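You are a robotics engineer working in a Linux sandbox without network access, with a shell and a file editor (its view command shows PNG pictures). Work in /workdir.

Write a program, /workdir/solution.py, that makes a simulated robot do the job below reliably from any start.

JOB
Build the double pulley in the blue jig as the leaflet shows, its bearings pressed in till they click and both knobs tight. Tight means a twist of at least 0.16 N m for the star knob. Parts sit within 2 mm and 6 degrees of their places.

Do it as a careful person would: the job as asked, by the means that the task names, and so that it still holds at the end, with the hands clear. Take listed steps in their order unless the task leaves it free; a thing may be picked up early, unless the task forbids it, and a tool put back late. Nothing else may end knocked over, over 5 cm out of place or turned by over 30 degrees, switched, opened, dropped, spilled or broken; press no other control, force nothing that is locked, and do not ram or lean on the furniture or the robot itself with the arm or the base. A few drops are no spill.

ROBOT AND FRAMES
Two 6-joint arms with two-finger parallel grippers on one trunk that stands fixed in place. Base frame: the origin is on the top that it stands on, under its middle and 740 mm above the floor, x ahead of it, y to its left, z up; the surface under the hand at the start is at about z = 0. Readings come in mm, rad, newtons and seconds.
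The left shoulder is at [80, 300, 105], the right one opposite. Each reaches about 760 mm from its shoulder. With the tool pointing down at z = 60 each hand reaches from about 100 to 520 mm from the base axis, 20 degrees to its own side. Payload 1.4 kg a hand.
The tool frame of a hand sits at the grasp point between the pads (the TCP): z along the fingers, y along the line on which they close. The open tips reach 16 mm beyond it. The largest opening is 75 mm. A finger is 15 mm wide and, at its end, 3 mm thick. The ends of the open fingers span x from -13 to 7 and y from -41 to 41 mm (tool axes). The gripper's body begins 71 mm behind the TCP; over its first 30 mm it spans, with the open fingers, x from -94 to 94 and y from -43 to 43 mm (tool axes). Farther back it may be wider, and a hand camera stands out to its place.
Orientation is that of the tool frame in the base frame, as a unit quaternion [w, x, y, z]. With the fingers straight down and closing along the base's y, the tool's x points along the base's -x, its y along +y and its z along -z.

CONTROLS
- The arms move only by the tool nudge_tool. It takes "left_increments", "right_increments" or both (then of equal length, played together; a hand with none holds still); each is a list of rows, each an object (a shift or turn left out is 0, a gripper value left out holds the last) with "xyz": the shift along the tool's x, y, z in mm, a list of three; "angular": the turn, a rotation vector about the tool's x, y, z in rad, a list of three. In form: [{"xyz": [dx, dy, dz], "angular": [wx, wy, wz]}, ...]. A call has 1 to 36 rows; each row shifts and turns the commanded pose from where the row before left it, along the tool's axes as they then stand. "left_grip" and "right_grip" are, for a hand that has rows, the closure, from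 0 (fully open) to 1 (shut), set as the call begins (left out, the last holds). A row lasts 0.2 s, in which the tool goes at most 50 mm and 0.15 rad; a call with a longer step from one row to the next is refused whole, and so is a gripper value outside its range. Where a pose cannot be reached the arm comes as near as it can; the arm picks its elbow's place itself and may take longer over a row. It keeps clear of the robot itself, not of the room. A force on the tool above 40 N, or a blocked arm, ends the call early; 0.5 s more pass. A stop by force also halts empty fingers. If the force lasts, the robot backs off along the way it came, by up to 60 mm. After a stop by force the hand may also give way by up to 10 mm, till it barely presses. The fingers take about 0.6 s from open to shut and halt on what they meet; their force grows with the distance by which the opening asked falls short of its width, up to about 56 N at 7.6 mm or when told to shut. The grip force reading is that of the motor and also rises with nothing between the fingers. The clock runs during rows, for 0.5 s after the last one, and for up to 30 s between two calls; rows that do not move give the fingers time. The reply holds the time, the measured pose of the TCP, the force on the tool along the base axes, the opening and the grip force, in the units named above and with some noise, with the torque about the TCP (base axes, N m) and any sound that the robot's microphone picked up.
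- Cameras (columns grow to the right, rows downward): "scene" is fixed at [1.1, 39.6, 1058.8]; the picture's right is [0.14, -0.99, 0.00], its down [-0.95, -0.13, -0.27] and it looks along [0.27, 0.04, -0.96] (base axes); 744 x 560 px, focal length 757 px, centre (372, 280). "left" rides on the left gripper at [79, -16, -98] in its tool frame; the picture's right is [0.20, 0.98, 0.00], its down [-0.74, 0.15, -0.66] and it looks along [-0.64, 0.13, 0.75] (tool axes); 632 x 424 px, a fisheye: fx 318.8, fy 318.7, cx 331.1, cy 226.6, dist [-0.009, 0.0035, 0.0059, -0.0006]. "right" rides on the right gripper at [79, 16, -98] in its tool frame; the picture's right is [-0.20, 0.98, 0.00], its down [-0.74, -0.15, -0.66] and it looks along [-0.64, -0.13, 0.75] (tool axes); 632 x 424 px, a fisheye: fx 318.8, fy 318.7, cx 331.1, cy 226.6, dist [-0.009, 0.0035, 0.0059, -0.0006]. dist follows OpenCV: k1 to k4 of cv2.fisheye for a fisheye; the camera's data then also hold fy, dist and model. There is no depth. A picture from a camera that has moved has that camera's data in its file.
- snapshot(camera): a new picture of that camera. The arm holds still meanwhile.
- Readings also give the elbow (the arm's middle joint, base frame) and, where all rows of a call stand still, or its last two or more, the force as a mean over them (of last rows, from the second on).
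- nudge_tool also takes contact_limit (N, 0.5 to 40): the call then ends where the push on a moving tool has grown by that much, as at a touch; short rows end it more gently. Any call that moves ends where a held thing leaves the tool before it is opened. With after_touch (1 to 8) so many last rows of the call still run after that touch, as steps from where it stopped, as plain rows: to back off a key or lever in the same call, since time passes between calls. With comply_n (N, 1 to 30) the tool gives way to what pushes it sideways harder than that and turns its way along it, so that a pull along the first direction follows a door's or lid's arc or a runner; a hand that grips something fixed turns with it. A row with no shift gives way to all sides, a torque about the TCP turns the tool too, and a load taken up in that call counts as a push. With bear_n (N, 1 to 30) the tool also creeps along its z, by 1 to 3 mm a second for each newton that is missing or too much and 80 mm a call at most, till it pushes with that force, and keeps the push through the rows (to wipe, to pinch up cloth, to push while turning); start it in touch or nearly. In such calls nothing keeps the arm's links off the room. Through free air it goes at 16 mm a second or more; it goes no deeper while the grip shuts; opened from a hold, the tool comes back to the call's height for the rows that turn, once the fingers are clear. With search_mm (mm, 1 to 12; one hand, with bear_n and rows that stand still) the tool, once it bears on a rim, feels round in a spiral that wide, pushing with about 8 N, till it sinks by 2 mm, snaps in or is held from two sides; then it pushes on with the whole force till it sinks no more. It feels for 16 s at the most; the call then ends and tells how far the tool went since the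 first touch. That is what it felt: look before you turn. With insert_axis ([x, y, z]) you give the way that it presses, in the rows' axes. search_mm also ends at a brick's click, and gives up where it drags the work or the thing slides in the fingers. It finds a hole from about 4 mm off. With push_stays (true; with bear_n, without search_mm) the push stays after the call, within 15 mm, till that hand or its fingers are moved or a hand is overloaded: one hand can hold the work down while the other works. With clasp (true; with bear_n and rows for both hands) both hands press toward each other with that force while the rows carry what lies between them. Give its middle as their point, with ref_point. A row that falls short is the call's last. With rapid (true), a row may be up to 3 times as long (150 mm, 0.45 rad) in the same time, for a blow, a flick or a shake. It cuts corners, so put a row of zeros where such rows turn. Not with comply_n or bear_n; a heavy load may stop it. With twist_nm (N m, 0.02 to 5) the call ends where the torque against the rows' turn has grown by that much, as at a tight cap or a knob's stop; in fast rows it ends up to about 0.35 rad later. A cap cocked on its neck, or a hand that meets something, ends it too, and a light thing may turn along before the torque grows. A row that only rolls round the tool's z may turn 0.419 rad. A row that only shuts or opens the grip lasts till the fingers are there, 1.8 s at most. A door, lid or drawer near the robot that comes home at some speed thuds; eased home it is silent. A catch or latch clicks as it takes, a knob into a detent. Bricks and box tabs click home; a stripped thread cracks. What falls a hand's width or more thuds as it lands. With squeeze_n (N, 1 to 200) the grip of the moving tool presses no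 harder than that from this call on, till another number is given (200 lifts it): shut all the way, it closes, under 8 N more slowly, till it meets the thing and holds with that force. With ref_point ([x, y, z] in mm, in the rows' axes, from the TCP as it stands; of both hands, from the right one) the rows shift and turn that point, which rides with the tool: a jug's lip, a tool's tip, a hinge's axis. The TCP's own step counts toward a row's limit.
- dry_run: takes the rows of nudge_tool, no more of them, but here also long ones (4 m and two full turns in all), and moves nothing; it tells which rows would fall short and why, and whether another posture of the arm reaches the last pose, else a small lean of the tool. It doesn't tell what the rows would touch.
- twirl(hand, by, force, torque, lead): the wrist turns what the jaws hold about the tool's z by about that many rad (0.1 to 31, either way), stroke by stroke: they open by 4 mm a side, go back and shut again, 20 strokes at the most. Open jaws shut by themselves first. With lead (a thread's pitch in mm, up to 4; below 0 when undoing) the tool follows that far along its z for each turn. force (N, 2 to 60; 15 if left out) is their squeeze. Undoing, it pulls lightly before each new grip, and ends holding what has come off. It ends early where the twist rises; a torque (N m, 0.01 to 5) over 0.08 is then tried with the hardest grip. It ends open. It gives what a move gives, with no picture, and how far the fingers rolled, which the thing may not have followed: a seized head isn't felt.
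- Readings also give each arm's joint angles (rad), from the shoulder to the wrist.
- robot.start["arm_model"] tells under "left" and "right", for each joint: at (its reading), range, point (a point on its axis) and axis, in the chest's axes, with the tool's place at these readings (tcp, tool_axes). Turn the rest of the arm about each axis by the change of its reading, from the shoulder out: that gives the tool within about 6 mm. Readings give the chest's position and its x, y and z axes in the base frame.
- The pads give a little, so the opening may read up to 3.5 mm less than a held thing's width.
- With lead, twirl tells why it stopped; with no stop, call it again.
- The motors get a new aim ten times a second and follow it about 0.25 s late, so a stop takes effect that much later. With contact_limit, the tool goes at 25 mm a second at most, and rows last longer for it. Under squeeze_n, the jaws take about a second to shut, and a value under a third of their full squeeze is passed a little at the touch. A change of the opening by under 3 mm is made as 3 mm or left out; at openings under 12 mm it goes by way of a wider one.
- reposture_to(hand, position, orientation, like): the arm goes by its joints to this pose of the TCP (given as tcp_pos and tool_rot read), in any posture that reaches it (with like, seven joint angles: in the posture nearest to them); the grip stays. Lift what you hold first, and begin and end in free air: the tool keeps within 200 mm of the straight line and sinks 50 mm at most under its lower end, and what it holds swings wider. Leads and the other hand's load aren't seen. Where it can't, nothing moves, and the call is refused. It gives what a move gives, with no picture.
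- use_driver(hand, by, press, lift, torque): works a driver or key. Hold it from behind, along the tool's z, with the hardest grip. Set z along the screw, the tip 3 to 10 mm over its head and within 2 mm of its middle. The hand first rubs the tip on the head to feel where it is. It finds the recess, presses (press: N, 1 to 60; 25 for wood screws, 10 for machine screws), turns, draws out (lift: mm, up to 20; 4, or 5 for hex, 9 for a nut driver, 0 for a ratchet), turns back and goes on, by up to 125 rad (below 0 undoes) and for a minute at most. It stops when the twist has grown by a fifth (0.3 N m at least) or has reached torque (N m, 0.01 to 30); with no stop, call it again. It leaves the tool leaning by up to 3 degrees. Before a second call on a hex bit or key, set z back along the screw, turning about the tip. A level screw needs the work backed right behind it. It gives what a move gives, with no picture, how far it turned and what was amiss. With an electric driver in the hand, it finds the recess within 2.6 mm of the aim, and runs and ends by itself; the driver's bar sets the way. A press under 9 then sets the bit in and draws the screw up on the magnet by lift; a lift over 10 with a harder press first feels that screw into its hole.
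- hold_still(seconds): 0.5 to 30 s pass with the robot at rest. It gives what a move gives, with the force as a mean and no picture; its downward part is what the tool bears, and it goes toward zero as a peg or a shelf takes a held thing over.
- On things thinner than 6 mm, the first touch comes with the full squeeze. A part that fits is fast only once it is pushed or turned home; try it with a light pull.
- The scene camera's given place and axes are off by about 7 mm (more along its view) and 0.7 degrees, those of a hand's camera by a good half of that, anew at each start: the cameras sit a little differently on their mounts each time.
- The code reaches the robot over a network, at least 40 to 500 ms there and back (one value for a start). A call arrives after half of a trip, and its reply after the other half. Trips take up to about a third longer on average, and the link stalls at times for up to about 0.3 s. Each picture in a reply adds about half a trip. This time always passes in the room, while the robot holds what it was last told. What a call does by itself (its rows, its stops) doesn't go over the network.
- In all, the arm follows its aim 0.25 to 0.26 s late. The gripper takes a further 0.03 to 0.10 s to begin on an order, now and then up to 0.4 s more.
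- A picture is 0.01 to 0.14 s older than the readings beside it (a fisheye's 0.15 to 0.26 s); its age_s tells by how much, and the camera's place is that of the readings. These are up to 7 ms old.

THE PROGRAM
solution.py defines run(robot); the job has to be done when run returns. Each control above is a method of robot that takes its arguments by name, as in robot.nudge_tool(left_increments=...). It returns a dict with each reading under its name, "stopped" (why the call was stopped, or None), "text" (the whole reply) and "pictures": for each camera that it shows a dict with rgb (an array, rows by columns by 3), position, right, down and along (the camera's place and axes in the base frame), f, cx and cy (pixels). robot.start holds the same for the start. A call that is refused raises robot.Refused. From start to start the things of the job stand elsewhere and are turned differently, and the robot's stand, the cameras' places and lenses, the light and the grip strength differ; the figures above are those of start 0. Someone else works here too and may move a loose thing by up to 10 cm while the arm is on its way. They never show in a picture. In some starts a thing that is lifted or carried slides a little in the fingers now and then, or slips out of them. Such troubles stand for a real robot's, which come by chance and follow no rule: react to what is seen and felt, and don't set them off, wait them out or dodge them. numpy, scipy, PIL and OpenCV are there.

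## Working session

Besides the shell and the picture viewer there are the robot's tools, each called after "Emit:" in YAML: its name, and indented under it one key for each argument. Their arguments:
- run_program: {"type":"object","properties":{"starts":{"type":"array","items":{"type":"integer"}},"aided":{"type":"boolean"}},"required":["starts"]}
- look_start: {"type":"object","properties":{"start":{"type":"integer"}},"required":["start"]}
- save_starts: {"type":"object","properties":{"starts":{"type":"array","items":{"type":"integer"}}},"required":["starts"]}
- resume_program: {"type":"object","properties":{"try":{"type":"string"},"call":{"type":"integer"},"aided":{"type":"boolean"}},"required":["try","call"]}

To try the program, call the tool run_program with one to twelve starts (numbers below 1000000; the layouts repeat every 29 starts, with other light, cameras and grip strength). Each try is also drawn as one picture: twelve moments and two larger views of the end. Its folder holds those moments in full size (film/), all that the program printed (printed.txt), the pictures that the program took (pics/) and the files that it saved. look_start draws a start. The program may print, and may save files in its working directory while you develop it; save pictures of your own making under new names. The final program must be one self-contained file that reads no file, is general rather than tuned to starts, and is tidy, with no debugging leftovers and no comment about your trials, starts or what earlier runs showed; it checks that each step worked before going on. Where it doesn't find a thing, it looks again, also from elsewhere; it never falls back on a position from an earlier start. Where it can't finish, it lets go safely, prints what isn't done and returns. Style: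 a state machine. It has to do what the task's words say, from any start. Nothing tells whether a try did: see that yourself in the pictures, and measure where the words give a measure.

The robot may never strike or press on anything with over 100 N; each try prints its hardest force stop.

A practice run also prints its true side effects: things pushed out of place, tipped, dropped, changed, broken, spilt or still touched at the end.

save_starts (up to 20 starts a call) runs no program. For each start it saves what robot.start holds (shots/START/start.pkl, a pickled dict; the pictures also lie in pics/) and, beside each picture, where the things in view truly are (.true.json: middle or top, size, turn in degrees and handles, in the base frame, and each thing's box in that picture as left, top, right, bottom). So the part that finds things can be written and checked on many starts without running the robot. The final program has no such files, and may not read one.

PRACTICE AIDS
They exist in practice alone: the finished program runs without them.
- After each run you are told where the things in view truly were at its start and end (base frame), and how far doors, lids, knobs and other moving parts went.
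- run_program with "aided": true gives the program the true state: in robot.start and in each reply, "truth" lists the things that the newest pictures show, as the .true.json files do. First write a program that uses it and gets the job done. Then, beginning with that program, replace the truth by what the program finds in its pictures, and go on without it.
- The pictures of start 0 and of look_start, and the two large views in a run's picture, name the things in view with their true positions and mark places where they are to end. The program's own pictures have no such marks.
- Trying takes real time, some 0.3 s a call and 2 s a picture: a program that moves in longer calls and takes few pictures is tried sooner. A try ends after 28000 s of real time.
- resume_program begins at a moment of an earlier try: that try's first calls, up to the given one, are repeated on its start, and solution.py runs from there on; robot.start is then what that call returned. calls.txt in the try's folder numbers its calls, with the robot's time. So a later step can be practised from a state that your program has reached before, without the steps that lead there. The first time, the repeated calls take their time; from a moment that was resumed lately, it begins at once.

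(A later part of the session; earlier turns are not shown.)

```bash
cd /workdir && for r in 012 013 014 015; do echo == $r; cut -c1-200 runs/${r}_start7/notes.txt | tail -42; done | head -150; ls tmp/*.py
```

```text
== 012
[667] gripped 35.7 16.5 [-0.5   0.22 -0.41] [0.  0.5 0.7]
[669] in hand 0.7 0.61 [0.03 0.16 0.28] [-0.05 -1.25 -0.48] [ 0.29  0.15 24.16] 35.7 [('star k', [151.0, 114.0, 93.0], [82.0, 103.0], -7.0, 0), ('star k', [336.0, -29.0, 11.0], [0.0, 21.0], -115.0, 0)
[669] [ 0.36  0.51  0.67  0.82  0.98  1.15  1.31  1.49  1.66  1.84  2.03  2.22  2.42  2.62  2.83  3.03 -3.04 -2.83 -2.63 -2.43 -2.24 -2.05 -1.86 -1.68 -1.51 -1.34 -1.18 -1.02 -0.86 -0.7  -0.55 -0.4  -
 -0.09  0.06  0.21] [ 0.33  0.34  0.35  0.36  0.36  0.37  0.38  0.39  0.4   0.22  0.03 -0.16 -0.36 -0.56 -0.77 -0.98 -0.98 -0.78 -0.57 -0.37 -0.18  0.01  0.2   0.37  0.38  0.38  0.37  0.36  0.35  0.34
  0.33  0.33  0.33]
[669] fly left [0.   0.08 0.16 0.24]
[673] in hand 0.66 0.51 [ 0.07 -0.04 -0.04] [ 0.   -0.1  -0.13] [ 0.19  0.11 24.2 ] 35.7 [('star k', [328.0, 166.0, 78.0], [66.0, 89.0], 55.0, 2), ('star k', [336.0, -29.0, 11.0], [0.0, 21.0], -115.0,
[673] jig [ 3  1  0 16] [ 0.57 -1.29  0.24] [-0.08  0.03  0.02]
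[679] down 60 [-0.13  0.03 60.8 ] [-2.2 -0.3  0.4]
[680] down 58 [-0.6  0.2 59.2] [-1.2  1.5  2.8]
[681] down 56 [-0.43 -0.   58.58] [-2.   1.2  6.6]
[682] [('star k', [327.0, 164.0, 72.0], [61.0, 83.0], 55.0, 1), ('star k', [336.0, -29.0, 11.0], [0.0, 21.0], -115.0, 0)]
[682] CHECKPOINT knob on
[683] turn -59.42 [-0.99 -0.02 57.79] [-0.5  1.9  8.6] [0.01 0.   0.04] 0.84 35.7
[684] turn -119.38 [-0.86  1.06 57.4 ] [-0.1  0.4  6.1] [0.02 0.01 0.06] -0.08 35.7
[685] turn -179.44 [ 0.2   2.13 57.12] [ 1.6 -2.5 10.8] [0.03 0.11 0.09] -1.01 35.7
[686] [('star k', [326.0, 165.0, 71.0], [60.0, 82.0], -125.0, 2), ('star k', [336.0, -29.0, 11.0], [0.0, 21.0], -115.0, 0)]
[690] turn -59.3 [-3.37 -0.89 53.5 ] [-2.1  1.   0.2] [0.04 0.   0.02] 0.84 35.7
[691] turn -119.23 [-3.13  2.84 53.39] [-1.7  1.9  0.3] [0.01 0.02 0.08] -0.07 35.7
[692] turn -179.13 [ 0.37  4.27 53.43] [ 4.5 -1.5  1.6] [-0.05  0.13  0.1 ] -0.99 35.7
[693] [('star k', [328.0, 165.0, 70.0], [59.0, 81.0], 56.0, 1), ('star k', [336.0, -29.0, 11.0], [0.0, 21.0], -115.0, 0)]
[697] turn -59.45 [-5.03 -1.96 53.07] [-4.5  1.7  0.3] [0.01 0.   0.06] 0.85 35.7
[698] turn -119.42 [-4.54  3.04 52.7 ] [-0.8  1.1 -0.1] [-0.03  0.08  0.09] -0.06 35.7
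[699] turn -179.25 [ 0.21  5.79 52.65] [ 2.7 -0.4  0.8] [-0.03  0.05  0.05] -0.99 35.7
[700] [('star k', [326.0, 164.0, 69.0], [58.0, 80.0], -123.0, 1), ('star k', [336.0, -29.0, 11.0], [0.0, 21.0], -115.0, 0)]
[704] turn -59.57 [-4.39 -3.09 51.94] [-1.3 -0.3 -1.2] [-0.02  0.02  0.05] 0.86 35.4
[705] turn -119.64 [-5.11  2.32 52.1 ] [2.2 0.1 0.3] [0.   0.04 0.07] -0.06 35.4
[706] turn -179.36 [-0.86  6.03 51.67] [ 1.4 -0.3  0.2] [0.06 0.04 0.08] -0.99 35.4
[707] [('star k', [326.0, 165.0, 69.0], [57.0, 81.0], 59.0, 3), ('star k', [336.0, -29.0, 11.0], [0.0, 21.0], -115.0, 0)]
[711] turn -59.53 [-5.76 -2.54 51.29] [-4.4  1.8 -0.1] [-0.06  0.    0.09] 0.86 35.7
[712] turn -119.5 [-5.14  3.92 51.51] [ 1.3 -0.5  0.2] [-0.06  0.03  0.08] -0.05 35.7
[713] turn -179.49 [ 0.48  6.91 51.48] [-2.3  2.9 -0.5] [-0.1   0.06  0.07] -0.99 35.7
[717] turn -59.37 [-6.76 -1.97 50.38] [-2.4  1.1  0.1] [0.05 0.01 0.05] 0.85 35.4
[718] turn -118.97 [-5.51  4.75 50.68] [ 2.1  0.1 -0.2] [-0.02  0.03  0.05] -0.05 35.4
[719] turn -179.13 [ 1.24  7.75 50.49] [ 2.2 -1.1  0.9] [-0.09  0.11  0.02] -0.99 35.4
[723] turn -59.07 [-8.92 -2.65 49.99] [-1.4  1.1 -0.6] [0.02 0.   0.08] 0.86 35.7
[724] turn -119.06 [-7.54  6.3  49.9 ] [-0.1 -1.2  0.2] [0.   0.02 0.06] -0.05 35.7
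[725] turn -179.04 [ 1.32 10.51 49.71] [ 2.1 -0.6  2. ] [-0.05  0.05  0.04] -0.99 35.7
[726] [('star k', [327.0, 164.0, 66.0], [56.0, 77.0], -116.0, 0), ('star k', [336.0, -29.0, 11.0], [0.0, 21.0], -115.0, 0)]
[730] turn -59.72 [-10.13  -3.82  48.18] [-4.4  1.7 -0.3] [-0.06  0.07  0.07] 0.86 34.7
[731] turn -119.36 [-9.42  7.08 47.64] [-3.4  2.  -0.2] [0.   0.08 0.06] -0.05 34.7
[732] turn -179.28 [ 1.52 11.89 47.7 ] [ 3.1 -2.5  0.4] [0.05 0.04 0.07] -1.0 34.7
== 013
[658 829s 0] cost 0.0
[658 829s 0] fly right [0.   0.08 0.16 0.24]
[659 833s 4] fly left [0.   0.08 0.16 0.24]
[661 836s 7] look_at star knob 0.93 0.78 [1.71 0.51 0.1 ] -0.17
[662 838s 8] near off [-0.35  0.16  1.78]
[663 838s 9] look_at star knob 0.82 0.61 [ 0.06 -0.15  0.21] -0.03
[666 842s 11] grasp off [0.11 0.28 0.09] [ 0.1 -0.7  0. ]
[667 844s 13] gripped 35.7 16.9 [ 0.46  0.09 -0.1 ] [0.  0.4 0.3]
[669 846s 15] in hand 0.69 0.58 [0.19 0.14 0.08] [-0.02 -1.19 -0.24] [-0.2   0.14 24.  ] 35.7 [('star k', [152.0, 114.0, 93.0], [82.0, 103.0], -6.0, 0), ('star k', [336.0, -29.0, 11.0], [0.0, 21.0], -
[669 846s 15] fly left [0.   0.08 0.16 0.24]
[672 850s 21] in hand 0.69 0.53 [ 0.09  0.   -0.07] [-0.   -0.06  0.02] [-0.31  0.14 24.07] 35.7 [('star k', [328.0, 165.0, 78.0], [67.0, 90.0], 54.0, 2), ('star k', [336.0, -29.0, 11.0], [0.0, 21.0],
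[672 850s 21] jig [ 3  2  0 16] [ 0.51 -1.54  0.46] [-0.09  0.03 -0.03]
[676 855s 54] down [ 0.55 -1.42 58.59] [-1.1  0.9  8.1]
[677 862s 122] turn 144.7 [ 0.15  0.55 58.59] [ 2.4 -1.8  3.7] [0.01 0.07 0.07] -1.61 35.4
[678 862s 125] [('star k', [326.0, 164.0, 71.0], [60.0, 82.0], -161.0, 1), ('star k', [336.0, -29.0, 11.0], [0.0, 21.0], -115.0, 0)]
[679 865s 134] back -0.19 [ 1.49 -0.83 58.37] [ 4.2 -0.2  0.2] [ 0.01  0.04 -0.03] 1.84 50.3
[680 869s 172] turn 144.54 [ 0.59  1.62 57.8 ] [2.5 0.  0.4] [0.01 0.05 0.05] -1.62 35.4
[681 869s 175] [('star k', [328.0, 165.0, 70.0], [60.0, 81.0], -16.0, 1), ('star k', [336.0, -29.0, 11.0], [0.0, 21.0], -115.0, 0)]
[682 873s 183] back 0.13 [ 2.19 -0.02 57.86] [1.7 0.1 0.4] [-0.03  0.03 -0.05] 1.84 50.3
[683 876s 223] turn 144.44 [ 0.21  1.69 56.9 ] [ 3.8 -1.8  0.7] [0.06 0.06 0.09] -1.62 35.4
[684 880s 233] back -0.19 [ 1.33 -0.1  56.88] [ 2.6 -0.2  0.4] [-0.03  0.03 -0.07] 1.84 50.3
[685 884s 267] turn 144.54 [ 0.83  1.32 55.98] [ 3.6 -1.5  1. ] [0.02 0.09 0.08] -1.62 35.4
[686 887s 275] back 0.06 [ 2.26 -0.42 56.06] [ 0.3 -0.3  1.4] [ 0.02  0.01 -0.06] 1.84 50.3
[687 891s 310] turn 144.69 [ 0.53  1.86 55.3 ] [ 3.4 -0.9  0.3] [0.04 0.06 0.08] -1.61 35.0
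[688 894s 318] back 0.06 [ 1.5  -0.49 54.58] [3.4 0.  0.8] [ 0.03  0.01 -0.07] 1.84 50.0
[689 898s 354] turn 144.69 [ 0.32  1.84 54.09] [ 3.5 -1.5 -0.1] [0.05 0.1  0.06] -1.61 35.0
[690 901s 361] back 0.05 [ 1.55  0.27 54.57] [ 3.2 -0.3  1.3] [-0.04  0.07 -0.03] 1.84 50.0
[691 905s 394] turn 144.39 [ 0.23  1.99 53.89] [ 2.8 -1.9  0.4] [0.04 0.09 0.06] -1.62 35.0
[692 908s 401] back -0.19 [ 0.89 -0.07 53.48] [ 2.6 -0.2  0.7] [-0.02  0.02 -0.03] 1.84 50.0
[693 912s 435] turn 144.55 [ 0.89  1.85 52.76] [ 2.7 -1.6  1.5] [0.03 0.08 0.09] -1.62 35.0
[694 915s 442] back -0.19 [ 0.57  0.3  52.47] [ 4.  -0.6  0.3] [-0.04  0.   -0.05] 1.84 50.0
[695 919s 475] turn 144.8 [ 0.73  1.48 51.46] [ 2.3 -2.7  0.9] [0.   0.01 0.05] -1.62 34.7
[696 922s 483] back 0.05 [ 1.4   0.34 51.97] [ 4.2 -0.6  0.6] [ 0.   -0.01 -0.04] 1.84 49.6
[697 926s 514]   robot: nudge_tool stopped in row 11 (left hand): the torque grew by the amount asked
[697 926s 514] turn -128.74 [-1.75  1.17 51.1 ] [-2.6  1.1  0.3] [ 0.02  0.05 -0.02] -0.23 33.7
[698 926s 518] [('star k', [326.0, 165.0, 64.0], [53.0, 75.0], 159.0, 1), ('star k', [336.0, -29.0, 11.0], [0.0, 21.0], -115.0, 0)]
== 014
== 015
[698 926s 11] more -0.04 -1.34 [ 0.14 -0.17  0.01] [-1.2  0.8  0. ] [-0.03  0.06  0.1 ] 33.7 57.7
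[699 927s 20] more -0.08 -3.19 [-0.04 -0.42  0.03] [ 2.4 -1.5  1.7] [-0.04  0.04  0.19] 33.7 57.7
[700 928s 29] more -0.12 -4.83 [-0.28 -0.48  0.25] [0.9 1.7 1. ] [-0.05  0.03  0.33] 33.7 57.7
[701 929s 39] more -0.16 -6.47 [-0.33 -0.44  0.26] [-1.4  1.3  0.7] [-0.03  0.07  0.39] 33.7 58.7
[702 929s 41] [('star k', [326.0, 165.0, 64.0], [53.0, 75.0], 152.0, 1)]
[703 931s 51] more -0.2 -8.07 [-0.37 -0.18  0.29] [ 1.2 -0.1 -0.4] [-0.06  0.1   0.49] 33.7 58.2
[704 932s 63] more -0.24 -9.86 [-0.56 -0.32  0.42] [ 5.9 -2.3  1.5] [-0.07  0.19  0.58] 33.7 58.1
[705 932s 74] more -0.28 -11.29 [-0.61 -0.58  0.33] [ 2.   0.9 -0.7] [-0.05  0.15  0.75] 33.7 57.9
[706 934s 87] more -0.32 -13.19 [-0.83 -0.12  0.35] [-3.8  2.6  0.5] [-0.08  0.1   0.93] 33.7 58.0
[707 934s 90] [('star k', [326.0, 165.0, 64.0], [53.0, 75.0], 146.0, 1)]
[708 935s 102] more -0.39 -15.9 [-1.14 -0.62  0.58] [ 4.9 -3.1  1.4] [0.04 0.17 1.2 ] 33.3 58.8
[709 936s 113] more -0.46 -19.66 [-0.94 -0.82  0.11] [ 1.3  1.5 -0.3] [-0.12  0.24  1.1 ] 33.7 57.7
[710 937s 122] more -0.53 -23.92 [-0.86 -0.87  0.16] [ 2.4  1.2 -0.2] [-0.11  0.28  1.04] 33.7 58.1
[711 938s 133] more -0.6 -30.34 [-0.25 -0.27  0.22] [-0.1  2.4 -0.6] [-0.29  0.29  0.61] 33.7 58.0
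[712 938s 135] [('star k', [327.0, 166.0, 64.0], [53.0, 75.0], 130.0, 1)]
[713 939s 146] more -0.67 -38.02 [ 0.57 -0.21  0.49] [ 2.5 -1.   0.4] [ 0.03  0.06 -0.12] 33.7 57.8
[714 940s 157] more -0.74 -42.65 [ 0.44 -0.01  0.44] [ 1.3 -0.5  1.1] [ 0.04  0.03 -0.15] 33.7 57.5
[715 941s 167] more -0.81 -46.38 [ 0.39 -0.16  0.47] [ 1.9 -1.4  0.4] [ 0.    0.07 -0.06] 33.7 58.3
[716 942s 176] more -0.88 -50.11 [ 0.41 -0.02  0.51] [ 3.7 -1.1  0.3] [-0.01  0.03  0.07] 33.7 58.2
[717 942s 181] [('star k', [327.0, 166.0, 64.0], [53.0, 74.0], 110.0, 1)]
[718 944s 189] relax -0.88 -50.05 [ 0.49 -0.66  0.4 ] [ 1.6 -0.9  0. ] [0.03 0.04 0.02] 33.7 58.3
[721 946s 199] [('side p', [328.0, 125.0, 18.0], [16.0, 19.0], -91.0, 0), ('side p', [327.0, 125.0, 49.0], [46.0, 51.0], -90.0, 1), ('axle b', [328.0, 85.0, 36.0], [10.0, 61.0], 149.0, 0), ('washer', 
tmp/al.py
tmp/ba1.py
tmp/ba2.py
tmp/c1.py
tmp/collect.py
tmp/det.py
tmp/det2.py
tmp/e1.py
tmp/e2.py
tmp/e3.py
tmp/f1.py
tmp/feas.py
tmp/fine.py
tmp/fine2.py
tmp/fing.py
tmp/ft.py
tmp/ih.py
tmp/k.py
tmp/lf.py
tmp/m.py
tmp/m1.py
tmp/m2.py
tmp/m3.py
tmp/m4.py
tmp/m5.py
tmp/show.py
tmp/t.py
tmp/t1.py
tmp/top.py
tmp/v.py
tmp/v2.py
tmp/z.py
tmp/z20.py
```

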